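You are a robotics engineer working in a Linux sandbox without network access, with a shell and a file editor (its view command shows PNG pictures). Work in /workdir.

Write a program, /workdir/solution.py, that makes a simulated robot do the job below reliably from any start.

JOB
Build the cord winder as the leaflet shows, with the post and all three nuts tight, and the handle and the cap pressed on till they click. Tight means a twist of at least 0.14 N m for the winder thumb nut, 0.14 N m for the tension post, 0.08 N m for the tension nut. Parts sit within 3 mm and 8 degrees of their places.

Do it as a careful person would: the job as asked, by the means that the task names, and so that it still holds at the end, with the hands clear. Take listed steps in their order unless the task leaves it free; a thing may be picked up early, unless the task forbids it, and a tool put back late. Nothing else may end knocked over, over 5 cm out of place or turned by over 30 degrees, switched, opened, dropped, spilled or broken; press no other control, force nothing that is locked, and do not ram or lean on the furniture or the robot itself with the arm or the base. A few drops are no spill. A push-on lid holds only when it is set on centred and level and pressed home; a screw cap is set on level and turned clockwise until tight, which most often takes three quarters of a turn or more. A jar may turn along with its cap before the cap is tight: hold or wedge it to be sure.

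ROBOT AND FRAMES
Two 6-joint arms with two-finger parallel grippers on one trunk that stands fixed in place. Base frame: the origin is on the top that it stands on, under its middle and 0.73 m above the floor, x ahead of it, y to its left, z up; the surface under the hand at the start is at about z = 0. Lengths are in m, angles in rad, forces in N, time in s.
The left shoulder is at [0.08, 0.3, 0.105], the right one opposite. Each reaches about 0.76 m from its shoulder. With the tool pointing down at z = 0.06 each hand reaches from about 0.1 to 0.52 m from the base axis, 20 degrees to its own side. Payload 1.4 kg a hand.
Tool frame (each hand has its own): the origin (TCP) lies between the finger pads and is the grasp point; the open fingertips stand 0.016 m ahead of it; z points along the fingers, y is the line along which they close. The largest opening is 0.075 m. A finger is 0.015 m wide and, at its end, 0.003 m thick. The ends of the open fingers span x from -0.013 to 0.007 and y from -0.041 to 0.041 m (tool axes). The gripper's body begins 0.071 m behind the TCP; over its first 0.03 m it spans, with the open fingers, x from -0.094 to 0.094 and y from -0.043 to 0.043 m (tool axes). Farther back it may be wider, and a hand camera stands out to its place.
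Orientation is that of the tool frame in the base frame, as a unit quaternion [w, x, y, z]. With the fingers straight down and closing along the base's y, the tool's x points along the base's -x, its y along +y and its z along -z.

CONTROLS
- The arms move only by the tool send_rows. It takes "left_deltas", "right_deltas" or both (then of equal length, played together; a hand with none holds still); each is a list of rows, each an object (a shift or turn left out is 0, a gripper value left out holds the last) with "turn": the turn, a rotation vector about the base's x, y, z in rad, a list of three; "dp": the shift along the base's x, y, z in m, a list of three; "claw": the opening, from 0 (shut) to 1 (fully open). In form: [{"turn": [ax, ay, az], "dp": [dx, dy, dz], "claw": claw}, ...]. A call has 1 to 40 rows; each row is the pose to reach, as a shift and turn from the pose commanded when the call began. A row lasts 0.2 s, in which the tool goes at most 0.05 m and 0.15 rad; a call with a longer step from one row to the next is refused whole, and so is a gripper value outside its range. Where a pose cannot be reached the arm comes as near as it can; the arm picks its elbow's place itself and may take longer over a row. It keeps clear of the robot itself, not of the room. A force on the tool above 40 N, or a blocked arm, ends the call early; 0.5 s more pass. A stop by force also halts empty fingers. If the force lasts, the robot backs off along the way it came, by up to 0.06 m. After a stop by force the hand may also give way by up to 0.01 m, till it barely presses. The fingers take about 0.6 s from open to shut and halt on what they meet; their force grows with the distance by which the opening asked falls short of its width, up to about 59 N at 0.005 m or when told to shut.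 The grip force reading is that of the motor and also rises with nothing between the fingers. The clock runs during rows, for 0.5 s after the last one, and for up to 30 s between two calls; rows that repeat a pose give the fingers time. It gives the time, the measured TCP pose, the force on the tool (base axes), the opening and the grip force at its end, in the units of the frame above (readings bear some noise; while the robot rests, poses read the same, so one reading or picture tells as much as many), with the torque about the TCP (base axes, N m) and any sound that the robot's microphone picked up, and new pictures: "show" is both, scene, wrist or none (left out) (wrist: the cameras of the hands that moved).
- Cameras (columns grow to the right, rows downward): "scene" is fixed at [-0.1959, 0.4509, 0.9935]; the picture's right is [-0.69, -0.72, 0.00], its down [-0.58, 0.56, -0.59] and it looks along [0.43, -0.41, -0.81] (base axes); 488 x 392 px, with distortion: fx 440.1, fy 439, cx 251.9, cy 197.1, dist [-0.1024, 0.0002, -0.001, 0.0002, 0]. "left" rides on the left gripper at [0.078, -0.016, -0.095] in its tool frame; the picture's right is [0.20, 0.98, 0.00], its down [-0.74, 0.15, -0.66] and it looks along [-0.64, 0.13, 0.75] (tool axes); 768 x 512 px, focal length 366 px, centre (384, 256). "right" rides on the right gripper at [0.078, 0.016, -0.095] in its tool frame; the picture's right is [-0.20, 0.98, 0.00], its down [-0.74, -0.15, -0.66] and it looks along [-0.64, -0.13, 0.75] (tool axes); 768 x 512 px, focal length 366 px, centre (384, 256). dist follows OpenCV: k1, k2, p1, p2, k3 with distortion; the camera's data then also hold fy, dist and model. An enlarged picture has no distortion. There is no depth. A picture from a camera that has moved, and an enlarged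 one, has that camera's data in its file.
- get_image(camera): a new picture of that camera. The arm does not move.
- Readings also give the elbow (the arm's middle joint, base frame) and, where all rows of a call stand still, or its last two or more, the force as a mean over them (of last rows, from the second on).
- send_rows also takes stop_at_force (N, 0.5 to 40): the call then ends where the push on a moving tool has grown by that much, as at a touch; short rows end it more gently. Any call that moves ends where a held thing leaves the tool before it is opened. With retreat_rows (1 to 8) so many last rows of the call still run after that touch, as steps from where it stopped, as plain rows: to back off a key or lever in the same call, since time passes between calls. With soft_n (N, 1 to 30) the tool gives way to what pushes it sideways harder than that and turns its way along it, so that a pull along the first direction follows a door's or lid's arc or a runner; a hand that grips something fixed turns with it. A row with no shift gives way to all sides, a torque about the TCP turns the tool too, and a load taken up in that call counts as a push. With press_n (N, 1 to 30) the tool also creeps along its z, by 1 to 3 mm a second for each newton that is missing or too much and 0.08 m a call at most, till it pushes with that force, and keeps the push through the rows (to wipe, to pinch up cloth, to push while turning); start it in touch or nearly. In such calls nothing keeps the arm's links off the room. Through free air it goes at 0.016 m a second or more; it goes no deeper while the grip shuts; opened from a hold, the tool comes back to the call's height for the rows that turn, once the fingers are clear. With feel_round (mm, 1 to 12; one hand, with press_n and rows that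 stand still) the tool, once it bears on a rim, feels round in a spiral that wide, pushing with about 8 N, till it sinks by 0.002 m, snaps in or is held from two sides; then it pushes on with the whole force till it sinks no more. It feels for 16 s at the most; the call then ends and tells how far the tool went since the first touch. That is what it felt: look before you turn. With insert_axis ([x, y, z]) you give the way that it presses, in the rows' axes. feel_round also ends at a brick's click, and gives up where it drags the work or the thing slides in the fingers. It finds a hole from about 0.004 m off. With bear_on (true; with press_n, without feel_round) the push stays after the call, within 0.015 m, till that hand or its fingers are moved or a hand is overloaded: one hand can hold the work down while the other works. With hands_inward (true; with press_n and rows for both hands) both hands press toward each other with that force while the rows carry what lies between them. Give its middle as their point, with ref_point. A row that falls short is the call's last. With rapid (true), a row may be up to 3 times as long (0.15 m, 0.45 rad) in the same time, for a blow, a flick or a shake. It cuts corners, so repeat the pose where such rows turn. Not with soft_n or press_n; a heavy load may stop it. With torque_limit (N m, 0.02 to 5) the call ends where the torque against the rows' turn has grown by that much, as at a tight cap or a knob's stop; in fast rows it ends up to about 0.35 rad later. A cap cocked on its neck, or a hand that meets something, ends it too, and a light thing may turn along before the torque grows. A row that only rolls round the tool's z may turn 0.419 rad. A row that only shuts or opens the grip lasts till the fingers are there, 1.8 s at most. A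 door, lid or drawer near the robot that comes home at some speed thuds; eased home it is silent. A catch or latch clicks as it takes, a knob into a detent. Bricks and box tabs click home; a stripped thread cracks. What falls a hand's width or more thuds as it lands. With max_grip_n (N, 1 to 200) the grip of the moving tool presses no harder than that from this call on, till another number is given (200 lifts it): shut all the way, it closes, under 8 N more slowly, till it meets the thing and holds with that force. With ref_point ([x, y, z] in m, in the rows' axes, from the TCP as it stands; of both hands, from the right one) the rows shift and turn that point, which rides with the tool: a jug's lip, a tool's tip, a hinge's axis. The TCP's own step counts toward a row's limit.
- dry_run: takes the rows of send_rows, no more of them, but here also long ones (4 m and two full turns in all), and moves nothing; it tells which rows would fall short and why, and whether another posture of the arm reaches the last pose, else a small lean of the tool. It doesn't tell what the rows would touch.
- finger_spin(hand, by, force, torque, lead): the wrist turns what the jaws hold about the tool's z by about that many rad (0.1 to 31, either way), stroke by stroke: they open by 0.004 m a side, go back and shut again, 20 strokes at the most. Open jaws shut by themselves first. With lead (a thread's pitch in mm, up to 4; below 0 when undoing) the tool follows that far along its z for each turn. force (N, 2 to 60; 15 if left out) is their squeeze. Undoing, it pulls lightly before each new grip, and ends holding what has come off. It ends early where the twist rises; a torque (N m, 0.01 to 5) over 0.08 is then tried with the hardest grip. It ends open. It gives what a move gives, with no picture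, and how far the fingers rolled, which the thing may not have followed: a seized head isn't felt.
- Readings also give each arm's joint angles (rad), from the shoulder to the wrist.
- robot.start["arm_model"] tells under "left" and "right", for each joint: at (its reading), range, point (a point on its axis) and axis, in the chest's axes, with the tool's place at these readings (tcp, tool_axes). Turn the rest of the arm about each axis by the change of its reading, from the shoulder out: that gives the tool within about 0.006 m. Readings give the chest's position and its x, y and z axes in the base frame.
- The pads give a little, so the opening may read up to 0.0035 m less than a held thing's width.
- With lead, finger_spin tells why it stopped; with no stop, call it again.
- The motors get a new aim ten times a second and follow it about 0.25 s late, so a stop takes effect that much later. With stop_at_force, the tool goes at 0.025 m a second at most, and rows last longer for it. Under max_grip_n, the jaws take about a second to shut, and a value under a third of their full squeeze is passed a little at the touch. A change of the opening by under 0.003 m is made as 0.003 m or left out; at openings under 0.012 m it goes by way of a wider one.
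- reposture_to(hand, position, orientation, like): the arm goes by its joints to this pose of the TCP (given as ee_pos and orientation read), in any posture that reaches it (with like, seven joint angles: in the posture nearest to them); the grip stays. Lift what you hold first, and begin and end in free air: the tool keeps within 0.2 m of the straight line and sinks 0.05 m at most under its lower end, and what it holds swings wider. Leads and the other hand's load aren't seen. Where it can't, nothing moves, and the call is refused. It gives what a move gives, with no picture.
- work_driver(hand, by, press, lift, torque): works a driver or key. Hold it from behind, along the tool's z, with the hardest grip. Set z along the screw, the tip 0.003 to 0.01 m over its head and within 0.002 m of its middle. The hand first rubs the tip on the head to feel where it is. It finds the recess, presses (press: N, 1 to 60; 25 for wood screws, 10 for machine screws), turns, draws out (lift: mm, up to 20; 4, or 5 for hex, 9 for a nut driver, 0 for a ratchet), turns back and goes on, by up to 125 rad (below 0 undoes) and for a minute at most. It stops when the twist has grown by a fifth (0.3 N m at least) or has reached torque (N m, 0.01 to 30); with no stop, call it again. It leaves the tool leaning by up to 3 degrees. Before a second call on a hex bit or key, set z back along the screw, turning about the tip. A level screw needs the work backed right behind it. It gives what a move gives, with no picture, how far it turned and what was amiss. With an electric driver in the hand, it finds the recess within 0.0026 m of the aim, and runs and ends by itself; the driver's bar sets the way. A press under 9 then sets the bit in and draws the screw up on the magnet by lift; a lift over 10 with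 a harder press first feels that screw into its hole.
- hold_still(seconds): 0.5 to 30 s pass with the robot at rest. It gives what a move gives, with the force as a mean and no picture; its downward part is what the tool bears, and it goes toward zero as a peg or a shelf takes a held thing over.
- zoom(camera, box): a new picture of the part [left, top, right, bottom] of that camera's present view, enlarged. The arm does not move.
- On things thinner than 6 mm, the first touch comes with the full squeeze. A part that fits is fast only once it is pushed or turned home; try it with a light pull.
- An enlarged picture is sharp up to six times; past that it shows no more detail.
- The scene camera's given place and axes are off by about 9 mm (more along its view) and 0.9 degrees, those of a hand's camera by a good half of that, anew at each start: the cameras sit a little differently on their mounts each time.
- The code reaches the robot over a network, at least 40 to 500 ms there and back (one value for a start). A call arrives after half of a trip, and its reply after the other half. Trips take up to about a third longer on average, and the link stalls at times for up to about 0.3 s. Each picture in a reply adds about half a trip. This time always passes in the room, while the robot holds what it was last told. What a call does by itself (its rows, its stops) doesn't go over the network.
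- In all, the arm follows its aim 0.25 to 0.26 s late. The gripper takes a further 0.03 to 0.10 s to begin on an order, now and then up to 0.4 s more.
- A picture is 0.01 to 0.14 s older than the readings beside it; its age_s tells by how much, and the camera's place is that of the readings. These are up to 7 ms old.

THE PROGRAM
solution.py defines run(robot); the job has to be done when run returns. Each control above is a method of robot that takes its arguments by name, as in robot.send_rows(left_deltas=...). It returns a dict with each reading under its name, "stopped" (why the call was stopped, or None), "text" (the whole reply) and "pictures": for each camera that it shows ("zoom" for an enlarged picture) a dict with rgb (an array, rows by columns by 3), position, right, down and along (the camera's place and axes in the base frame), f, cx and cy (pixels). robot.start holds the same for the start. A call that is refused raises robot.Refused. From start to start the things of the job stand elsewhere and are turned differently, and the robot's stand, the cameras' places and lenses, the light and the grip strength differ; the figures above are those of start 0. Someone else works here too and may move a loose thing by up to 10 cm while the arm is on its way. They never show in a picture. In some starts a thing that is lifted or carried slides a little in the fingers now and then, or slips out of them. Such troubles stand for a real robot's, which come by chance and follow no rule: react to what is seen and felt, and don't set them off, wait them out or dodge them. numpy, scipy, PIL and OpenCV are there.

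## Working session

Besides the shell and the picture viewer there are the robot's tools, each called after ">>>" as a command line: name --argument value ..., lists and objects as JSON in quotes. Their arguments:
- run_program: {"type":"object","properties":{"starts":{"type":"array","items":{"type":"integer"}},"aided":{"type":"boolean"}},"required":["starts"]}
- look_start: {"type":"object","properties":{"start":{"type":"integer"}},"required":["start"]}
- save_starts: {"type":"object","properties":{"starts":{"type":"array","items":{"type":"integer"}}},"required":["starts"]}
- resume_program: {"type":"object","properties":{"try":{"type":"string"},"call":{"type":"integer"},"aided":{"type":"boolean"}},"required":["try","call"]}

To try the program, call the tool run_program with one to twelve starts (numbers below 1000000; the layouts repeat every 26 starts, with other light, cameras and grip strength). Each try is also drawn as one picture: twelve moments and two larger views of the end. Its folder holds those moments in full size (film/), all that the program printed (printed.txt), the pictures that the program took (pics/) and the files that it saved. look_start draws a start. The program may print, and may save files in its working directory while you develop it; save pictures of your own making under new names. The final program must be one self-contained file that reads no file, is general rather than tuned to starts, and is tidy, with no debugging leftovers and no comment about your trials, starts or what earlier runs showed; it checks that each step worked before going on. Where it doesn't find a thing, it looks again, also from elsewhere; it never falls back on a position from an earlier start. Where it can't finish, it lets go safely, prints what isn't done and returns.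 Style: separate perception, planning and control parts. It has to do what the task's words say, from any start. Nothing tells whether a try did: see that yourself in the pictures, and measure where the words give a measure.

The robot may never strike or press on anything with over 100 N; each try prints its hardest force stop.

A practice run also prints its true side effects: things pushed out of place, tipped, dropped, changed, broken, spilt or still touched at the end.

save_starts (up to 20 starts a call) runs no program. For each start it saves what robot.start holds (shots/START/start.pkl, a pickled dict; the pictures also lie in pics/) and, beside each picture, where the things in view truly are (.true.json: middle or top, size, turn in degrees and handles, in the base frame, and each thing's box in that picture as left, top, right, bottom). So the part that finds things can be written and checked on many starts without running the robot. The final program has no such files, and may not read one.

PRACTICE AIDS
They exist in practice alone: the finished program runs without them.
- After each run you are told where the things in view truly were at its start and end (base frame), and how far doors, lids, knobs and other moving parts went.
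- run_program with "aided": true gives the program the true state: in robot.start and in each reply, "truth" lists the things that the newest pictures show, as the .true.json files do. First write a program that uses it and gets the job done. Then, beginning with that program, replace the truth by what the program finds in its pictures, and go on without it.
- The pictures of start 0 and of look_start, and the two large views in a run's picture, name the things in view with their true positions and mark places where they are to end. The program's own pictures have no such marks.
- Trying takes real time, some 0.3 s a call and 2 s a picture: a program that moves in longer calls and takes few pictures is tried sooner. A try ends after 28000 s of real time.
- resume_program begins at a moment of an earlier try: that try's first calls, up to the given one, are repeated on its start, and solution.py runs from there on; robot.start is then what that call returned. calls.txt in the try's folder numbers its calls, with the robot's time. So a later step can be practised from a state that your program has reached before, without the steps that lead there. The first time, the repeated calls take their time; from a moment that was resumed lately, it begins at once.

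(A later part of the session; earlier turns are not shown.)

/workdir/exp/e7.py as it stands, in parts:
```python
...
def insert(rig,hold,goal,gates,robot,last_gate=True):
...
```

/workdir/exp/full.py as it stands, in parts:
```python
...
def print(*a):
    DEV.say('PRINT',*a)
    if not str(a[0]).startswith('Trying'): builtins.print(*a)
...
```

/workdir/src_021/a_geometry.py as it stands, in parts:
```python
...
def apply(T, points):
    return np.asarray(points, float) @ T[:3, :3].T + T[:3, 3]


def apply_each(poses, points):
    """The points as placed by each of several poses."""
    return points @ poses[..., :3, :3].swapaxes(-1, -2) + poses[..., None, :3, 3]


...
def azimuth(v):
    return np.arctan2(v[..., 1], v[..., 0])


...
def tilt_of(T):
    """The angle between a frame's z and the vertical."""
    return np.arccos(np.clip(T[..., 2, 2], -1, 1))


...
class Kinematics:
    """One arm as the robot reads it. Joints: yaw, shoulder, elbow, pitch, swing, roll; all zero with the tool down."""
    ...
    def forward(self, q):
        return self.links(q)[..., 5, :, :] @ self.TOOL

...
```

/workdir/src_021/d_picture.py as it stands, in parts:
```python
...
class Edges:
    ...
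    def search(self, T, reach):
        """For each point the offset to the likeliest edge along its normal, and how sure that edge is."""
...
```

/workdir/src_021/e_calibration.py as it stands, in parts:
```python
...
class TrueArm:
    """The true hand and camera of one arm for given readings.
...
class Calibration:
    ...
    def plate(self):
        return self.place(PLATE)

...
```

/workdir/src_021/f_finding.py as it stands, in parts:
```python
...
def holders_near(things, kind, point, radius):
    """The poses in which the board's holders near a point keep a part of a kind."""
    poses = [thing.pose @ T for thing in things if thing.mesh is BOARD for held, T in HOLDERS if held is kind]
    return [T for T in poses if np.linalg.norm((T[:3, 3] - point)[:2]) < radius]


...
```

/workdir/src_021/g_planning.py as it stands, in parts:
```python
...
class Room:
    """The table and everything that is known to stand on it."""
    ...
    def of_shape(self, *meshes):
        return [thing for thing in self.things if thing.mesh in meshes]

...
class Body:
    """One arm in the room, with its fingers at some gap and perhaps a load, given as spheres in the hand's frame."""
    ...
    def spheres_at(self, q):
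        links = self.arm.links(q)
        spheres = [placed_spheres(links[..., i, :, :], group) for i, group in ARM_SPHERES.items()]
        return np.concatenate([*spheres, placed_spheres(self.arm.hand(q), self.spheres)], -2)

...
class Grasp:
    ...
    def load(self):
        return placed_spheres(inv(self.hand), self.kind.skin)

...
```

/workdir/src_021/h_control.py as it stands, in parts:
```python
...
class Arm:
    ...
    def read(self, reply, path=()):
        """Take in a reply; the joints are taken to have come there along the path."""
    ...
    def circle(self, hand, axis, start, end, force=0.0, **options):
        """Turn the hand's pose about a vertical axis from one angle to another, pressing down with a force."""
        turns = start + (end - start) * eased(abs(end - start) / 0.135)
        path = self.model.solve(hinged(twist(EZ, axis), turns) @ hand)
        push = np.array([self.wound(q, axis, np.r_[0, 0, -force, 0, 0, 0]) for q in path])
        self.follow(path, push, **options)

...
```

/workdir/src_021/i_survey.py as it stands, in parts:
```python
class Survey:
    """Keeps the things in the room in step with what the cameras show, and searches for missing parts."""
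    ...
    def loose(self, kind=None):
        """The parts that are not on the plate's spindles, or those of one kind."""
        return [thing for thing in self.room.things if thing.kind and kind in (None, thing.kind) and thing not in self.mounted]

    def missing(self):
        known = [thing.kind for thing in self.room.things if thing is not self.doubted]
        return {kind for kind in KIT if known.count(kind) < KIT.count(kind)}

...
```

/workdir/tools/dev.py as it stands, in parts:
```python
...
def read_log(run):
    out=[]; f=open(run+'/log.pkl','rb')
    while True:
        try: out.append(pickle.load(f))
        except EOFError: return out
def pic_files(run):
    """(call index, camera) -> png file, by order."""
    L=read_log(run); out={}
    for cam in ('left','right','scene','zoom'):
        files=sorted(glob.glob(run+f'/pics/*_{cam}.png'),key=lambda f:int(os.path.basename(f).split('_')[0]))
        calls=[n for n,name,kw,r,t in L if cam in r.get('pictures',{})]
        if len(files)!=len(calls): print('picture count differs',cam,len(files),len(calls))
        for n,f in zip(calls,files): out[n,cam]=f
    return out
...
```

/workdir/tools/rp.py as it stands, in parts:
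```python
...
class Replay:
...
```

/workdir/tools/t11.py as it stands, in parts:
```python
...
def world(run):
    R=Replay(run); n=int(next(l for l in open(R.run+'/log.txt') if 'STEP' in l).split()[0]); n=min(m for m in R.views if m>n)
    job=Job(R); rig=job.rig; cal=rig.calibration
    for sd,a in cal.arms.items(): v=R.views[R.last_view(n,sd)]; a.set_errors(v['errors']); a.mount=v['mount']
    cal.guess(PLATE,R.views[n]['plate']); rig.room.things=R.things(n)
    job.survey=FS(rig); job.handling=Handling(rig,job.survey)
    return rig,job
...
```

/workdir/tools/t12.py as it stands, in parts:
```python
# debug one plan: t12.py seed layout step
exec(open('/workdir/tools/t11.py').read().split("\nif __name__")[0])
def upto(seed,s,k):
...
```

View /workdir/v/a.png

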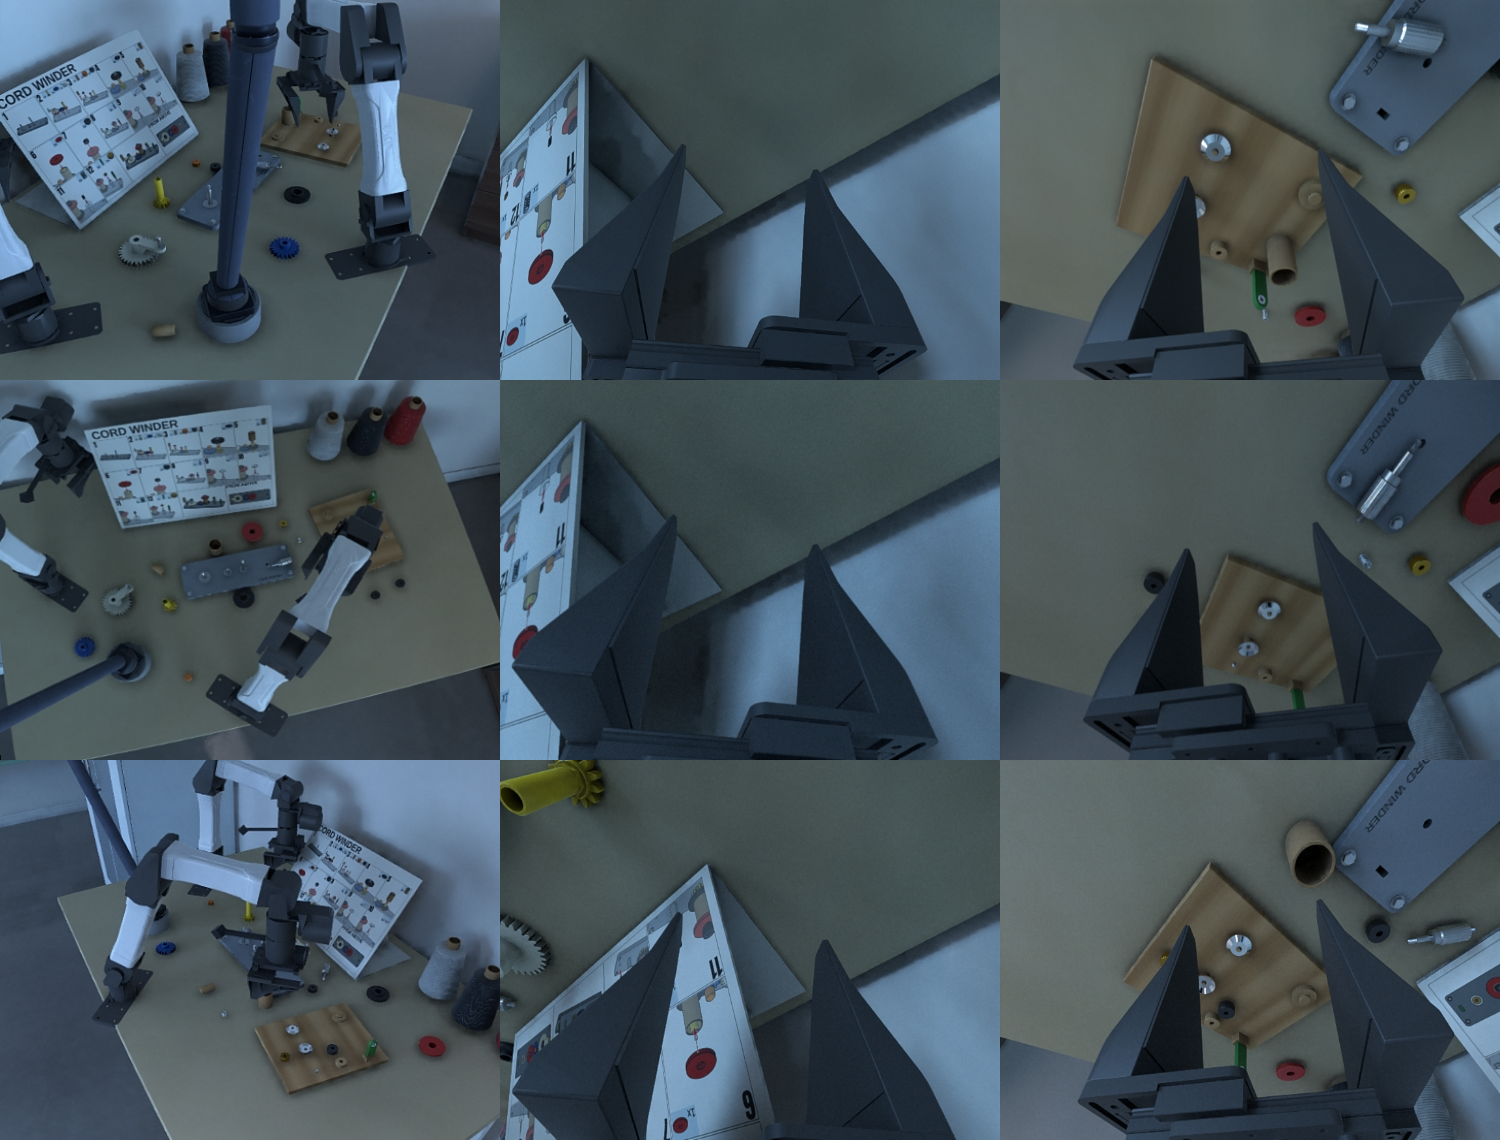

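```bash
cd /workdir; cat exp/dry2.py; cat exp/dry.py | head -50; ls runs | tr '\n' ' '
```

```text
import pickle,re,time
class _D:
    def __getattr__(s,k): return lambda *a,**kw:None
DEV=_D()
def run(robot):
    rig=Rig(robot); out=[]; t0=time.time()
    rng=np.random.default_rng(int(abs(robot.start['left_ee_pos'][0])*1e6+abs(robot.start['right_ee_pos'][2])*1e4))
    for arm in rig.arms.values(): arm.reposture(Rig.PARKED)
    def probe(arm,qs):
        steps=[difference(T,arm.sent) for T in arm.kinematics.forward(np.array(qs))]
        try: r=robot.dry_run(**{arm.side+'_deltas':[{'dp':s[:3].tolist(),'turn':s[3:].tolist()} for s in steps]})['text']
        except robot.Refused as e: r='REFUSED '+str(e)
        out.append((arm.side,np.array(qs),r)); m=re.search(r'rows? (\d+)',r)
        if len(out)<5: print(r[:500])
        return int(m.group(1)) if m and not r.startswith('REF') and 'short' in r else None
    while time.time()-t0<200:
        arm=rig.arms[['left','right'][rng.integers(2)]]; K=arm.kinematics
        while True:
            q=rng.uniform([1.45,-0.6,-0.9,-1.5,-0.8,-2],[2.1,1.0,1.3,-0.06,0.8,2]); q=Rig.sided(arm,q); T=K.forward(q)
            if 0.01<T[2,3]<(0.1 if rng.random()<0.8 else 0.3) and T[2,2]<-0.6 and abs(T[1,3])<0.12 and T[0,3]<0.03 and K.margin(q*[0,1,1,1,1,1])>0.05: break
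        via=np.array([0,-0.3,0.3,-0.1,0,0.]); via2=via+np.eye(6)[0]*np.sign(q[0])*0.01
        T2=shifted(T,[0,0,0]); 
        # come in along y from the arm's own side, hand turned as at the end
        line=K.inverse(np.array([shifted(T,[-0.6*d,np.sign(K.origin[1])*d,0]) for d in np.linspace(0.2,0,30)]))
        line[:,0]=np.where(line[:,0]*q[0]<0,line[:,0]+2*np.pi*np.sign(q[0]),line[:,0])
        ok=K.margin(line*[0,1,1,1,1,1])>0.02; ok&=(line[:,0]>K.lower[0]+0.02)&(line[:,0]<K.upper[0]-0.02)
        bad=np.flatnonzero(~ok); line=line[bad.max()+1:] if len(bad) else line
        if len(line)<12: continue
        fold=np.array([0,-0.75,0.45,-0.1,0,0.]); qs=[fold,fold+np.eye(6)[0]*line[0,0]/3,fold+np.eye(6)[0]*line[0,0]*2/3,fold+np.eye(6)[0]*line[0,0],*np.linspace(fold+np.eye(6)[0]*line[0,0],line[0],5)[1:-1],*line]
        probe(arm,qs)
    pickle.dump(out,open('dry.pkl','wb')); print(len(out))
import pickle,re,time
class _D:
    def __getattr__(s,k): return lambda *a,**kw:None
DEV=_D()
def run(robot):
    rig=Rig(robot); out=[]; t0=time.time()
    rng=np.random.default_rng(int(abs(robot.start['left_ee_pos'][0])*1e6+abs(robot.start['right_ee_pos'][2])*1e4))
    for arm in rig.arms.values(): arm.reposture(Rig.PARKED)
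    def probe(arm,qs):
        steps=[difference(T,arm.sent) for T in arm.kinematics.forward(np.array(qs))]
        try: r=robot.dry_run(**{arm.side+'_deltas':[{'dp':s[:3].tolist(),'turn':s[3:].tolist()} for s in steps]})['text']
        except robot.Refused as e: r='REFUSED '+str(e)
        out.append((arm.side,np.array(qs),r)); m=re.search(r'rows? (\d+)',r)
        if len(out)<5: print(r[:500])
        return int(m.group(1)) if m and not r.startswith('REF') and 'short' in r else None
    while time.time()-t0<240:
        arm=rig.arms[['left','right'][rng.integers(2)]]; K=arm.kinematics; near=rng.random()<0.6
        while True:
            q=rng.uniform([-0.4 if near else 0.9,-1.2,-0.9,-1.5,-0.9,-2],[0.4 if near else 2.55,1.0,1.3,-0.06,0.9,2]); q=Rig.sided(arm,q); T=K.forward(q)
            if 0.01<T[2,3]<0.3 and T[2,2]<-0.5 and (not near or np.linalg.norm((T[:3,3]-K.origin)[:2])<0.19): break
        via=np.array([0,0,0,-0.1,0,0.]); qs=[via,*np.linspace(via,q,20)[1:]]
        k=probe(arm,qs)
        if k and k>2: probe(arm,[*qs[:k-2][::3],*np.linspace(qs[k-3],qs[k-1],20)])
    pickle.dump(out,open('dry.pkl','wb')); print(len(out))
002_start1 003_start5 004_start0 005_start0 006_start0 007_start0 007_start1 007_start10 007_start11 007_start2 007_start3 007_start4 007_start5 007_start6 007_start7 007_start8 007_start9 008_start0 008_start1 008_start10 008_start11 008_start2 008_start3 008_start4 008_start5 008_start6 008_start7 008_start8 008_start9 009_start0 009_start27 010_start0 010_start11 010_start2 010_start4 010_start7 010_start9 011_start0 011_start10 011_start11 011_start2 011_start3 011_start4 011_start5 011_start7 012_start0 013_start0 013_start104 013_start130 013_start26 013_start52 013_start78 014_start0 014_start1 014_start2 014_start3 014_start4 014_start5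 014_start6 014_start7 014_start8 014_start9 015_start0 015_start1 016_start3 016_start8 017_start26 017_start27 017_start28 017_start29 017_start30 017_start31 017_start32 017_start33 017_start35 017_start36 017_start37 017_start38 018_start52 018_start53 018_start55 018_start56 018_start57 018_start58 018_start59 018_start60 018_start61 018_start62 018_start63 018_start64 019_start0 020_start78 020_start79 020_start80 020_start81 020_start82 020_start83 020_start84 020_start85 020_start86 020_start87 020_start88 020_start90 021_start13 021_start14 021_start15 021_start16 021_start17 021_start18 021_start19 021_start20 021_start21 021_start22 021_start23 021_start24 022_start39 022_start40 022_start41 022_start42 022_start43 022_start44 022_start45 022_start46 022_start47 022_start48 022_start49 022_start50 
```

```bash
cd /workdir && (python tools/t11.py 0 022_start39 022_start41 022_start42 022_start43 022_start44 022_start45 > /tmp/o1.txt 2>&1 & python tools/t11.py 0 022_start40 022_start46 022_start47 022_start48 022_start49 022_start50 > /tmp/o2.txt 2>&1; wait); cat /tmp/o1.txt /tmp/o2.txt | cut -c1-230
```

```text
022_start39   reel pinion (2s): aside tension post R 90 | 3.3 (R, 16)
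  crank handle (26s): inf None | FAIL the crank handle cannot be taken as it lies
  top flange (17s): inf None | shove top flange R [-42.  74.   0.] 54.0 | inf None | shove top flange R [-74. -42.   0.] 50.0 | 4.4 (R, 32)
  tension post (5s): 9.4 (R, 90) lay | 6.9 (R, 45)
  lower tension disc (27s): inf None | FAIL the tension disc cannot be taken as it lies
  tension spring (4s): inf None | aside cord guide R 52 | inf None | shove tension spring R [-82. -22.   0.] 54.0 | 4.9 (R, 37)
022_start41   reel pinion (3s): aside tension nut R 0 | aside reel core R 8 | 3.2 (R, 16)
  tension post (3s): 11.8 (R, 76) lay | 6.9 (R, 45)
022_start42   crank handle (3s): 9.9 (R, 82) lay | 6.9 (R, 45)
  top flange (46s): inf None | FAIL the top flange cannot be taken as it lies
022_start43   reel pinion (2s): aside reel core R 0 | aside tension spring R 41 | 3.6 (R, 16)
  drive flange (2s): inf None | shove drive flange R [-39. -22.   0.] 42.0 | 4.7 (R, 37)
  top flange (4s): inf None | aside cord guide R 52 | inf None | shove top flange R [-43.  12.   0.] 50.0 | 5.6 (R, 37)
022_start44   crank handle (27s): inf None | aside reel core R 8 | inf None | shove crank handle R [ 22. -82.   0.] 0.0 | 9.4 (R, 49) lay | 2.7 (L, 8)
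  tension post (2s): 10.8 (R, 73) lay | 7.0 (R, 45)
022_start45   thumb nut on the crank wheel (9s): inf None | shove thumb nut R [-60.  60.   0.] 0.0 | 6.8 (R, 8)
  thumb nut on the reel (8s): inf None | shove thumb nut R [ 60. -60.   0.] 0.0 | 7.5 (R, 68) lay | 3.2 (R, 9)
  tension post (2s): 11.2 (R, 98) lay | 7.4 (R, 54)
022_start40   reel pinion (2s): aside top flange R 8 | aside thumb nut R 0 | 3.2 (R, 16)
  tension post (2s): 9.6 (R, 87) lay | 6.9 (R, 45)
022_start46   crank handle (0s): 10.5 (R, 53)
  tension post (4s): 12.2 (R, 82) lay | 7.1 (R, 49)
022_start47   reel pinion (2s): aside reel core R 8 | aside tension post R 66 | 3.6 (R, 16)
  crank handle (2s): 10.1 (L, 82) lay | 7.1 (L, 45)
  lower tension disc (26s): inf None | FAIL the tension disc cannot be taken as it lies
  tension nut (1s): inf None | shove tension nut R [-82.  22.   0.] 50.0 | 6.6 (R, 37)
022_start48   reel pinion (1s): aside tension post R 74 | 4.1 (R, 32)
  crank handle (2s): 14.0 (R, 83) lay | 7.0 (L, 45)
  idler cap (63s): inf None | FAIL the idler cap cannot be taken as it lies
  thumb nut on the reel (2s): inf None | shove thumb nut R [-60. -60.   0.] 0.0 | 6.9 (R, 45)
022_start49   reel pinion (2s): aside thumb nut R 8 | 3.5 (R, 16)
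  tension spring (30s): inf None | FAIL the tension spring cannot be taken as it lies
  tension nut (1s): inf None | shove tension nut R [-43.  12.   0.] 50.0 | 7.4 (R, 41)
022_start50   reel pinion (2s): aside tension post R 90 | 3.2 (R, 16)
  crank handle (3s): 10.1 (R, 98) lay | 7.2 (R, 45)
  cord guide (0s): inf None | FAIL the cord guide cannot be taken as it lies
```

```bash
cd /workdir && cat > /tmp/s2.py <<'E'
__name__='x'
exec(open('/workdir/tools/t11.py').read())
import glob
im=np.full((620,1250,3),255,np.uint8); P=lambda p:(int(600+p[0]*1e3),int(300-p[1]*1e3))
A=[PINION,IDLER,CRANK,HANDLE,CAP]
rows=[]
for run in sorted(glob.glob('runs/022*'))+sorted(glob.glob('runs/020*'))+['runs/018_start63']:
    rig,job=world(run[5:]); back=inv(rig.calibration.plate); yaw=azimuth(rig.calibration.plate[:3,0])/DEG
    b=rig.room.of_shape(BOARD)[0]; B=back@b.pose
    for p in job.survey.loose():
        m=apply(back,p.middle)
        if p.kind in(DISC,GUIDE):
            if not holders_near(rig.room.things,p.kind,p.middle,7*MM): builtins.print('  not in holder',run,p.kind.name,p.middle*1e3,tilt_of(p.pose)/DEG)
            continue
        cv2.putText(im,p.kind.name.split()[-1][0],P(m),0,0.45,(0,0,255) if p.kind in A else (255,0,0) if yaw>-60 else (0,150,0),1)
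    cv2.circle(im,P(B[:3,3]),5,(0,120,200),-1)
    for o in ([0,0,0],[.08,.3,0],[.08,-.3,0]): cv2.circle(im,P(apply(back,o)),6,(0,0,0),1)
    builtins.print(run[-2:],int(run[-2:])%26,'plate',rig.calibration.plate[:2,3]*1e3,round(yaw),'board',B[:2,3]*1e3,round(azimuth(B[:3,0])/DEG),'org',rig.arms['right'].kinematics.origin*1e3,[k.name for k in Survey.missing(job.survey)])
cv2.rectangle(im,P([-.158,-.048]),P([.127,.048]),(0,0,0)); cv2.imwrite('v/a.png',im)
E
python /tmp/s2.py
```

```text
39 13 plate [355.8 -97.5] -44 board [258.6 -73.4] 4 org [  60. -300.  105.] []
40 14 plate [ 337.6 -268. ] -89 board [272.1  14.4] 0 org [  60.  -300.   104.9] []
41 15 plate [ 344.2 -265.6] -88 board [253.9  32.4] -6 org [  60. -300.  105.] []
42 16 plate [364.  -97.4] -44 board [301.6 -39.4] -10 org [  60.  -300.   104.8] []
43 17 plate [ 357.4 -110. ] -46 board [272.1  15. ] 0 org [  60. -300.  105.] []
44 18 plate [328.9 127.7] -89 board [271.  -12.8] 0 org [  60.  -300.   105.2] []
45 19 plate [ 357.4 -105.4] -45 board [291.9  23.1] -2 org [  60. -300.  105.] []
46 20 plate [ 324.8 -184.2] -92 board [ 326.6 -121.8] 24 org [  60.  -300.   104.9] []
47 21 plate [ 369.7 -109.6] -46 board [271.9  14.9] 0 org [  60.  -300.   105.1] []
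48 22 plate [ 353.8 -177.5] -46 board [255.5  34.9] -1 org [  60.  -300.   105.1] []
49 23 plate [ 355.2 -108.7] -46 board [270.2  38.6] 0 org [  60. -300.  105.] []
50 24 plate [ 355.1 -104.2] -45 board [316.8  36.6] 8 org [  60. -300.  105.] []
picture count differs left 0 25
picture count differs right 0 88
picture count differs scene 0 1
picture count differs zoom 0 103
78 0 plate [ 280.6 -129.3] -91 board [272.   14.6] 0 org [  60.  -300.   105.2] []
picture count differs left 0 23
picture count differs right 0 97
picture count differs scene 0 1
picture count differs zoom 0 112
79 1 plate [ 362.8 -106.6] -46 board [272.1  14.9] 0 org [  60.  -300.   105.2] []
picture count differs left 0 21
picture count differs right 0 95
picture count differs scene 0 1
picture count differs zoom 0 104
80 2 plate [ 365.5 -101.5] -45 board [271.8  14.6] 0 org [  60.  -300.   104.9] []
picture count differs left 0 11
picture count differs right 0 158
picture count differs scene 0 1
picture count differs zoom 0 163
81 3 plate [ 362.  -244.6] -45 board [271.8  15. ] 0 org [  60.  -300.   105.1] []
picture count differs left 0 63
picture count differs right 0 64
picture count differs scene 0 1
picture count differs zoom 0 120
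82 4 plate [283.4 133.1] -89 board [271.9  15. ] 0 org [  60.  -300.   104.9] []
picture count differs left 0 21
picture count differs right 0 114
picture count differs scene 0 1
picture count differs zoom 0 111
  not in holder runs/020_start83 cord guide [ 456.5 -632.1   23.7] 70.78695123646949
83 5 plate [ 343.1 -275.2] -90 board [272.5  14.3] 0 org [  60.  -300.   104.8] []
picture count differs left 0 37
picture count differs right 0 147
picture count differs scene 0 1
picture count differs zoom 0 167
84 6 plate [ 359.6 -104.3] -45 board [271.7  14.9] 0 org [  60.  -300.   104.8] ['tension spring']
picture count differs left 0 18
picture count differs right 0 69
picture count differs scene 0 1
picture count differs zoom 0 67
85 7 plate [ 350.1 -103.7] -45 board [310.9  19.3] -8 org [  60.  -300.   105.2] []
picture count differs left 0 73
picture count differs right 0 66
picture count differs scene 0 1
picture count differs zoom 0 134
86 8 plate [330.4 128.6] -90 board [298.9  22.9] -9 org [  60. -300.  105.] []
picture count differs left 0 25
picture count differs right 0 119
picture count differs scene 0 1
picture count differs zoom 0 127
87 9 plate [ 284.6 -120.8] -89 board [314.9 -33.8] -5 org [  60.  -300.   105.2] []
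picture count differs left 0 25
picture count differs right 0 135
picture count differs scene 0 1
picture count differs zoom 0 144
  not in holder runs/020_start88 tension disc [ 517.4 -330.    25.8] 179.8186917748711
  not in holder runs/020_start88 tension disc [ 472.8 -283.9   21.4] 0.20842000938287997
  not in holder runs/020_start88 cord guide [ 642.2 -294.1   40.4] 0.38308409842940866
88 10 plate [ 339.  -108.2] -46 board [275.3  23.4] 0 org [  60.  -300.   104.9] []
picture count differs left 0 18
picture count differs right 0 104
picture count differs scene 0 1
picture count differs zoom 0 110
90 12 plate [ 317.2 -291. ] -93 board [271.9  15. ] 0 org [  60. -300.  105.] []
picture count differs left 0 16
picture count differs right 0 105
picture count differs scene 0 1
picture count differs zoom 0 110
63 11 plate [ 361.5 -112. ] -46 board [271.9  14.8] 0 org [  60. -300.  105.] []
```

View /workdir/v/a.png

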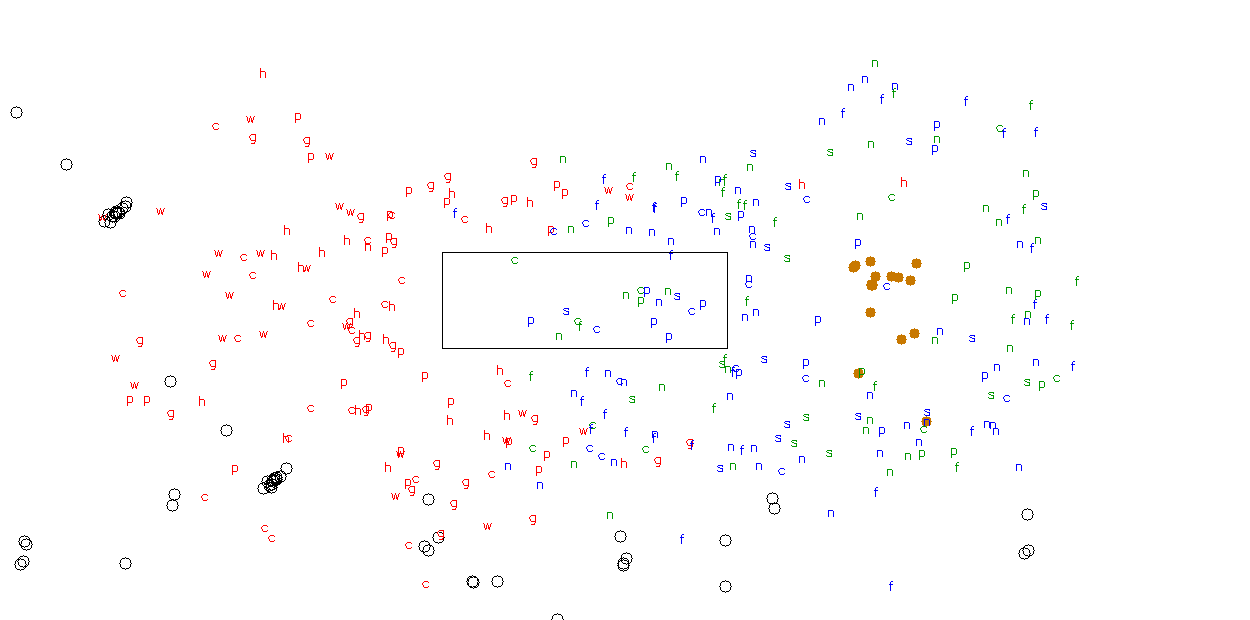

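```bash
cd /workdir && sed -i "s/if len(files)!=len(calls): print/if files and len(files)!=len(calls): print/" tools/dev.py; ls runs/*/dry.pkl; cat > /tmp/s3.py <<'E'
import pickle,glob,re,collections
for f in glob.glob('/workdir/runs/*/dry.pkl'):
    D=pickle.load(open(f,'rb')); C=collections.Counter(re.sub(r'-?[\d.]+','#',r)[:420] for s,q,r in D)
    print(f,len(D))
    if '019' in f:
        for k,v in C.most_common(6): print('   ',v,k)
E
python /tmp/s3.py; sed -n 54,61p src/c_models.py; python - <<'E'
import sys; sys.path.insert(0,'/workdir/tools'); import dev
s=dev.read_log('/workdir/runs/022_start48')[0][3]; print(s['arm_model']['right']['range'])
E
ls /tmp/*.py tools | tr '\n' ' '; grep -l dry.pkl tools/* /tmp/*.py
```

```text
runs/015_start0/dry.pkl
runs/015_start1/dry.pkl
runs/019_start0/dry.pkl
/workdir/runs/015_start0/dry.pkl 595
/workdir/runs/019_start0/dry.pkl 310
    11 every row is in reach
    9 right hand would fall short: row #, #, #, #, #, #, #, #, #, #, #, # (row #: the arm would meet the robot's body; short by # m and # rad; no clear posture reaches the last pose from here)
    9 right hand would fall short: row #, #, #, #, #, #, #, #, #, #, #, #, #, #, # (row #: the arm would meet the robot's body; short by # m and # rad; no clear posture reaches the last pose from here)
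    7 left hand would fall short: row #, #, #, #, #, #, #, #, #, #, # (row #: the arm would meet the robot's body; short by # m and # rad; no clear posture reaches the last pose from here)
    7 left hand would fall short: row #, #, # (row #: the arm would meet the robot's body; short by # m and # rad; no clear posture reaches the last pose from here; it does with the tool turned by [#, #, #] rad about the base axes)
    7 right hand would fall short: row #, #, #, #, #, #, #, #, #, #, #, #, # (row #: the arm would meet the robot's body; short by # m and # rad; no clear posture reaches the last pose from here)
/workdir/runs/015_start1/dry.pkl 786
    spheres += [(x, y, -70, 14) for x, y in lattice(np.linspace(-80, 0, 6), np.linspace(-width, width, 7))]
    spheres += [(x, y, -95, 26) for x, y in lattice([-72, -44, -14], [-30, 0, 30])]
    spheres += [(x, y, -102, 22) for x, y in lattice([30, 60, 88], [-14, 14])]
    spheres += [(-44, 0, z, 38) for z in (-125, -166)]
    return np.array(spheres) * MM


# Spheres that fill the upper arm, the forearm and the wrist at zero angles, by the number of their link.
[[-2.58309, 3.01942], [-1.53589, 2.05949], [0.0, 0.0], [0.03491, 3.05433], [-1.53589, 1.53589], [0.03491, 3.10669], [-2.05949, 2.05949]]
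/tmp/a.py /tmp/d1.py /tmp/d2.py /tmp/e.py /tmp/e1.py /tmp/e2.py /tmp/e3.py /tmp/e4.py /tmp/e5.py /tmp/e6.py /tmp/e7.py /tmp/final.py /tmp/final0.py /tmp/fix1.py /tmp/fix2.py /tmp/fix3.py /tmp/fix4.py /tmp/fix5.py /tmp/fix6.py /tmp/fix7.py /tmp/fix8.py /tmp/fix9.py /tmp/p1.py /tmp/p2.py /tmp/s1.py /tmp/s2.py /tmp/s3.py /tmp/t.py  tools: L.sh __pycache__ an2.py an5.py board0.py build.py calib0.py calls.py chk4.py crops.py data.py dev.py drift.py ed.py fake.py fingers0.py fingers1.py fingers2.py fric.py fstat.py gates.py ghosts.py hdr.py helix0.py helix1.py keys.py kin0.py mont.py moved.py oor.py ov.py parts0.py parts1.py pfit.py pics.py plate0.py plate1.py plot.py resid.py rp.py s0.py s1.py s2.py s3.py s4.py s5.py s6.py screw.py seen.py self0.py self1.py self2.py shapes.py sheets.py stiff.py surv.py sync.py t1.py t10.py t11.py t12.py t13.py t14.py t15.py t16.py t17.py t18.py t19.py t2.py t20.py t21.py t3.py t4.py t5.py t6.py t7.py t8.py t9.py top.py track.py useexp.sh views0.py viz.py wrapper.py tools/self0.py
/tmp/s3.pygrep: tools/__pycache__: Is a directory
```

View /workdir/runs/021_start22/film.png

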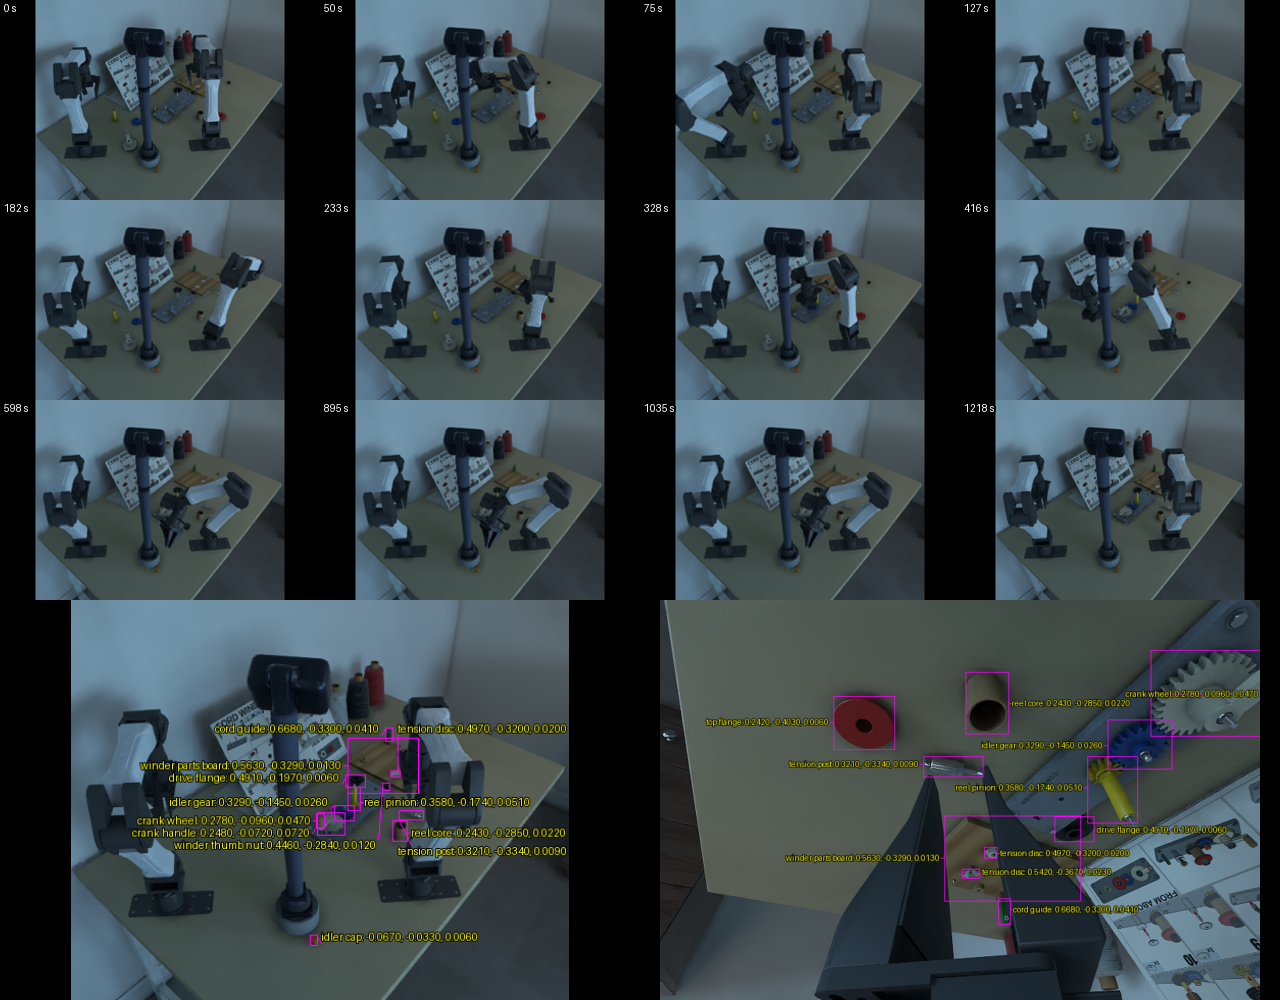

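```bash
cd /workdir && cat tools/self0.py | cut -c1-220; cat tools/self2.py | cut -c1-220
```

```text
exec(open('/workdir/tools/rp.py').read())
import re,collections
R=Replay('014_start0'); KR=Kinematics('right',R.start)
free,hit,C=[],[],collections.Counter()
for s in (0,1):
    for side,qs,txt in pickle.load(open('/workdir/runs/015_start%d/dry.pkl'%s,'rb')):
        qs=qs*(1 if side=='right' else np.array([-1,1,1,1,-1,-1]))
        m=re.search(r'\(row (\d+): ([^;]*);',txt); C[m.group(2) if m else txt[:40]]+=1
        if txt.startswith('every'): free+=[np.r_[q,side=='left'] for q in qs]
        elif m:
            k=int(m.group(1))
            if 'body' in m.group(2):
                d=re.search(r'short by ([\d.]+) m and ([\d.]+)',txt)
                hit.append(np.r_[qs[k-1],side=='left',float(d.group(1)),float(d.group(2))])
            if len(qs)==20: free+=[np.r_[q,side=='left'] for q in qs[:max(k-2,0)]]
free,hit=np.array(free),np.array(hit)
edge=hit[(hit[:,7]<=0.004)&(hit[:,8]<0.04)]
if __name__=='__main__':
    print(C,len(free),len(hit),len(edge))
exec(open('/workdir/tools/self0.py').read().replace("__main__","x"))
np.set_printoptions(precision=2)
A=TrueArm('right',R.start); B=Body(A,Room([]),0.075)
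def gg(q):
    g=apply_each(KR.forward(q),KR.GUARD[:,:3])-KR.origin
    return (np.linalg.norm(np.maximum(g,[-9,-9,0]),axis=-1)-KR.GUARD[:,3]).min(-1)
far=hit[(gg(hit[:,:6])>0.03)]
print(len(hit),len(far),len(free))
pole=Body(A,Room([Thing(POLE,np.eye(4))]),0.075); Room.HORIZON=0.2
for h in far[:40]: print(h[:7],h[7:],A.hand(h[:6])[:3,3]*1e3,'pole %.0f'%(pole.leeways(h[:6])[0]*1e3))
f=free[free[:,0]>1.2]; g=np.concatenate([pole.leeways(b[:,:6])[:,0] for b in np.array_split(f,30)]); print('free min gaps',np.sort(g)[:30]*1e3)
for q in ([2.2,-0.16,0.1,-0.13,-0.03,-1.95],[2.22,-0.09,-0.21,-0.05,0.11,-1.92],[2.1,-0.27,0.41,-0.34,0.05,0.48]): print(pole.leeways(np.array(q))*1e3)
print('----')
for h in far:
    g=pole.leeways(h[:6])[0]
    if g>-0.003: print('X',h[:7],h[7:],A.hand(h[:6])[:3,3]*1e3,'pole %.0f'%(g*1e3))
for side in (0,1):
    f=free[(free[:,0]>1.7)&(free[:,6]==side)]; S=B.spheres_at(f[:,:6]).reshape(-1,4); S=S[(S[:,0]<-0.05)&(abs(S[:,1])<0.2)]
    print('X side',side,len(f)); print('X',np.histogram2d(S[:,0],S[:,1]*(1-2*side),[np.arange(-0.3,-0.04,0.05),np.arange(-0.2,0.21,0.05)])[0].astype(int).tolist())
```

```bash
cd /workdir && cat > tools/self3.py <<'E'
exec(open('/workdir/tools/rp.py').read())
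import re,collections
R=Replay('022_start48'); KR=Kinematics('right',R.start); MIR=np.array([-1,1,1,1,-1,-1])
def load(files):
  out=[]
  for f in files:
    for side,qs,txt in pickle.load(open(f,'rb')):
        qs=qs*(1 if side=='right' else MIR)
        m=re.search(r'\(row (\d+): ([^;]*);',txt)
        if txt.startswith('every'): out.append((side,qs,None,0,0))
        elif m and 'body' in m.group(2):
            d=re.search(r'short by ([\d.]+) m and ([\d.]+)',txt); out.append((side,qs,int(m.group(1))-1,float(d.group(1)),float(d.group(2))))
  return out
def backgap(q):
    g=apply_each(KR.forward(q),KR.GUARD[:,:3]); return np.hypot(np.maximum(g[...,0]+.02,0),g[...,1])+.03-KR.GUARD[:,3]
if __name__=='__main__':
  D=load(['runs/019_start0/dry.pkl']); print(len(D)); rows=[]
  for side,qs,k,dm,dr in D:
    if k is None: T=KR.forward(qs[-1]); print('free',T[:3,3]*1e3,backgap(qs[-1])*1e3); continue
    if k<9: continue
    T=KR.forward(qs[k]); g=backgap(qs[k]); c=apply(T,KR.GUARD[g.argmin(),:3]); rows.append([*c*1e3,g.argmin(),g.min()*1e3,dm*1e3,dr*100,side=='left'])
  rows=np.array(rows); rows=rows[np.argsort(rows[:,0])]; print(len(rows)); print(rows[::5].astype(int))
E
python tools/self3.py
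```

```text
261
free [ -1.4 -43.2 245.5] [-41.6 108.2 106.8 -39. ]
free [-58.  -84.8 199.7] [ -3.3 119.3 103.3  -2.4]
free [ -81.7 -108.    40.7] [  3.  131.9 147.6  -4.5]
free [  3.3 -50.7 257.6] [-32.3  76.5  92.4 -30.5]
free [-198.7 -106.2   54.9] [ -8.2  91.  113.  -22.5]
free [-105.7  -73.4   49.1] [-21.1  82.6 104.7 -23.5]
free [ -45.  -115.7   21.3] [  5.  149.7 157.6  -4.3]
free [-44.7 -83.3  24.7] [-14.8 138.8 133.  -17.6]
free [ 20.6 -18.4 187.2] [-60.3  94.3  94.5 -62.2]
free [  5.1 -66.4  97. ] [-18.6 105.5 118.1 -15.7]
free [ -57.1 -105.6   52.9] [  4.2 -17.6   9.7  -4.4]
223
[[-270   26  121    0  -71    8    0    0]
 [-225    7  117    3  -98    5    0    0]
 [-204   20  168    3  -85    9    0    0]
 [-189  -32   71    3  -73   11    0    0]
 [-185    1  129    3 -104    5    0    1]
 [-181  -23   49    3  -82    4    0    1]
 [-169   37  239    3  -68   10    0    0]
 [-162  -53  105    3  -52   10    0    0]
 [-156  -13  225    3  -92    6    0    1]
 [-148  -84  218    3  -21    3    0    0]
 [-144  -40   82    3  -65    3    0    0]
 [-137  -26  141    3  -79    7    0    0]
 [-134  -56  122    3  -49    8    0    0]
 [-131  -42  239    3  -63    6    0    0]
 [-128  -56   86    3  -49    3    0    0]
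 [-121  -91  157    3  -14    9    0    0]
 [-116   21   85    3  -84    5    0    1]
 [-114  -63  241    0  -34    5    0    0]
 [-111  -60  250    3  -45    8    0    0]
 [-107  -46   66    3  -59   10    0    1]
 [-103  -53   88    3  -52    4    0    1]
 [ -98  -62  190    3  -43   10    0    0]
 [ -94  -51   77    3  -54    7    0    0]
 [ -90  -64  207    3  -41    5    0    1]
 [ -88  -50  142    3  -55    5    0    0]
 [ -85  -53  126    3  -52    8    0    1]
 [ -82  -65  122    3  -40    3    0    1]
 [ -81  -33  126    0  -64   10    0    0]
 [ -78  -88  203    3  -17    7    0    1]
 [ -75  -75  113    0  -22    3    0    1]
 [ -74  -66   91    3  -39    9    0    0]
 [ -72  -67  195    0  -30    7    0    0]
 [ -65  -71  171    3  -34    5    0    1]
 [ -62  -76  118    3  -29    5    0    0]
 [ -55 -101  149    3   -4   10    0    1]
 [ -53  -53  118    0  -44    6    0    1]
 [ -49 -144   37    3   38   11    0    0]
 [ -46 -105  113    3    0    8    0    1]
 [ -44  -50  112    0  -47   10    0    1]
 [ -39  -77  128    3  -28   11    0    1]
 [ -29  -92  156    3  -13   10    0    0]
 [ -21 -149  111    3   43   11    0    0]
 [ -16  -85  115    3  -20    5    0    1]
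 [   0  -99   74    0    3    5    0    1]
 [  19  -61  111    0  -24    7    0    0]]
```

```bash
cd /workdir && cat > /tmp/s4.py <<'E'
__name__='x'
exec(open('/workdir/tools/self3.py').read())
D=load(['runs/019_start0/dry.pkl']); E=[]
for side,qs,k,dm,dr in D:
    if k is None or k<9 or dm>0.009: continue
    a,b=KR.forward(qs[k-1])[:3,3],KR.forward(qs[k])[:3,3]
    E.append(np.r_[(qs[k]+qs[k-1])/2,side=='left'])
E=np.array(E); q=E[:,:6]; print(len(q))
A=TrueArm('right',R.start); B=Body(A,Room([]),0.075)
S=B.spheres_at(q); d=np.hypot(S[...,0],S[...,1])-S[...,3]; i=d.argmin(1); dm=d.min(1)
nA=sum(len(g) for g in ARM_SPHERES.values())
o=np.argsort(dm)
for j in o[::4]:
    loc=B.spheres[i[j]-nA]*1e3 if i[j]>=nA else i[j]
    print('%4.0f'%(dm[j]*1e3),loc,S[j,i[j],:3]*1e3,'tcp',KR.forward(q[j])[:3,3]*1e3,int(E[j,6]))
E
python /tmp/s4.py
```

```text
180
 -11 8 [  8.6 -25.4 308. ] tcp [ -88.1 -121.2  164.3] 1
  -4 8 [  4.7 -33.5 204.9] tcp [ -65.9 -125.7   45.8] 0
  -1 8 [  0.7 -37.4 163.1] tcp [ -37.1 -158.8   10.5] 0
   9 [-80.   64.5 -70.   14. ] [ -0.8 -22.7 153.9] tcp [-16.6 -77.6  43.5] 1
  13 [  0.  -64.5 -70.   14. ] [-11.1 -25.  174.4] tcp [-12.6 -81.1  97.5] 1
  16 [-32.  -64.5 -70.   14. ] [ -7.2 -29.1 179.9] tcp [-49.8 -56.   93. ] 1
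  19 [-88.  -44.5 -55.4   7. ] [ -3.8 -25.3 142.3] tcp [-47.3 -54.7  42.1] 0
  21 [-64.  -64.5 -70.   14. ] [-27.9 -21.3 106.3] tcp [  -5.1 -104.4   30.6] 1
  22 [  0.  -64.5 -70.   14. ] [-23.7 -26.6 208.7] tcp [ -7.8 -68.4 124.6] 1
  24 [-88.  -55.5 -55.4   7. ] [ -7.9 -30.4  98.4] tcp [-75.6 -79.8  15.5] 1
  26 [-88.   44.5 -55.4   7. ] [-32.8   4.4 104.7] tcp [-103.4  -22.7   20.5] 0
  29 [-48.  -64.5 -70.   14. ] [-40.7 -13.5  84.5] tcp [-93.9 -75.8  16.3] 1
  30 8 [-61.1 -30.9 161.8] tcp [-137.8 -166.6   63.7] 1
  32 8 [-44.9 -53.7 180.7] tcp [-123.4  -76.2   12.9] 0
  33 [-80.  -64.5 -70.   14. ] [-30.9 -36.  244.5] tcp [-93.6 -92.2 153. ] 1
  35 [-88.  -55.5 -55.4   7. ] [-30.1 -28.9 162.5] tcp [-95.2   0.4  68.7] 0
  36 [-88.  -55.5 -55.4   7. ] [-33.3 -27.4 229.6] tcp [-71.  -91.4 138. ] 1
  37 8 [-35.9 -66.  361.3] tcp [-36.5 -96.6 166.2] 0
  39 [  4.9 -39.2  14.5   1.6] [-38.  -14.4 163.9] tcp [-44.2 -56.  161.2] 0
  40 8 [-69.1 -35.6 188.1] tcp [-137.7 -147.4   44.5] 1
  41 [-88.  -44.5 -55.4   7. ] [-22.9 -42.  138. ] tcp [-88.9  -1.6  55.5] 0
  42 8 [-71.4 -35.2 192.6] tcp [ -97.7 -115.6   23.5] 0
  42 6 [-65.8 -57.7 250.4] tcp [-189.7 -109.3   70.4] 1
  45 8 [-68.8 -46.8 205.5] tcp [-115.8 -176.1   62.3] 0
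  46 [  0.  -64.5 -70.   14. ] [-41.5 -43.5 141.3] tcp [ -81.6 -105.    80.8] 1
  47 [-88.  -55.5 -55.4   7. ] [-19.1 -50.2 361.2] tcp [-99.7 -66.4 276.7] 0
  47 [-80.  -64.5 -70.   14. ] [-48.8 -36.7 303.1] tcp [-116.5  -78.1  207.4] 0
  50 [-80.  -64.5 -70.   14. ] [-41.9 -48.5 174.8] tcp [-145.4  -94.5  123.4] 0
  52 [ -5.1 -39.2  14.5   1.6] [-21.9 -49.3  40.2] tcp [-42.  -85.2  31.2] 1
  54 [  88.  -14. -102.   22.] [-57.  -49.7  75.1] tcp [-190.4  -72.1   67. ] 1
  55 6 [-92.8 -37.5 202.5] tcp [-203.7 -154.    60.6] 1
  57 8 [-81.4 -48.2 233.5] tcp [-145.9 -112.8   59.5] 1
  59 6 [-94.6 -43.  244.5] tcp [-224.2  -68.9   57.3] 0
  61 7 [-87.6 -46.  230.5] tcp [-201.8  -86.7   96.2] 0
  62 [  0.  -64.5 -70.   14. ] [-56.9 -50.1  79. ] tcp [ -74.8 -137.2   45. ] 0
  64 [-80.  -64.5 -70.   14. ] [-64.  -45.3 205.8] tcp [-186.5  -41.9  184.7] 0
  67 [-48.  -64.5 -70.   14. ] [-59.4 -54.6  36. ] tcp [ -77.6 -158.7   22.2] 0
  71 7 [-90.1 -61.9 272.3] tcp [-192.1  -74.4  130.7] 0
  73 [  0.  -64.5 -70.   14. ] [-71.6 -49.7 352.4] tcp [-95.7 -46.  260.4] 1
  76 5 [-90.7 -79.9 289.7] tcp [-184.9  -80.2   15. ] 0
  79 [-80.  -64.5 -70.   14. ] [-81.7 -45.3  32. ] tcp [-134.2 -157.5   22.1] 0
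  82 4 [-104.7  -71.5  337. ] tcp [-231.3  -40.8   55.9] 0
  83 5 [-89.5 -92.2 343.8] tcp [-192.7 -112.4   97.9] 1
  90 4 [-107.5  -81.2  350.7] tcp [-214.9  -38.3   68.8] 1
  96 5 [-125.8  -63.3  313.8] tcp [-262.1  -93.6   87.8] 1
```

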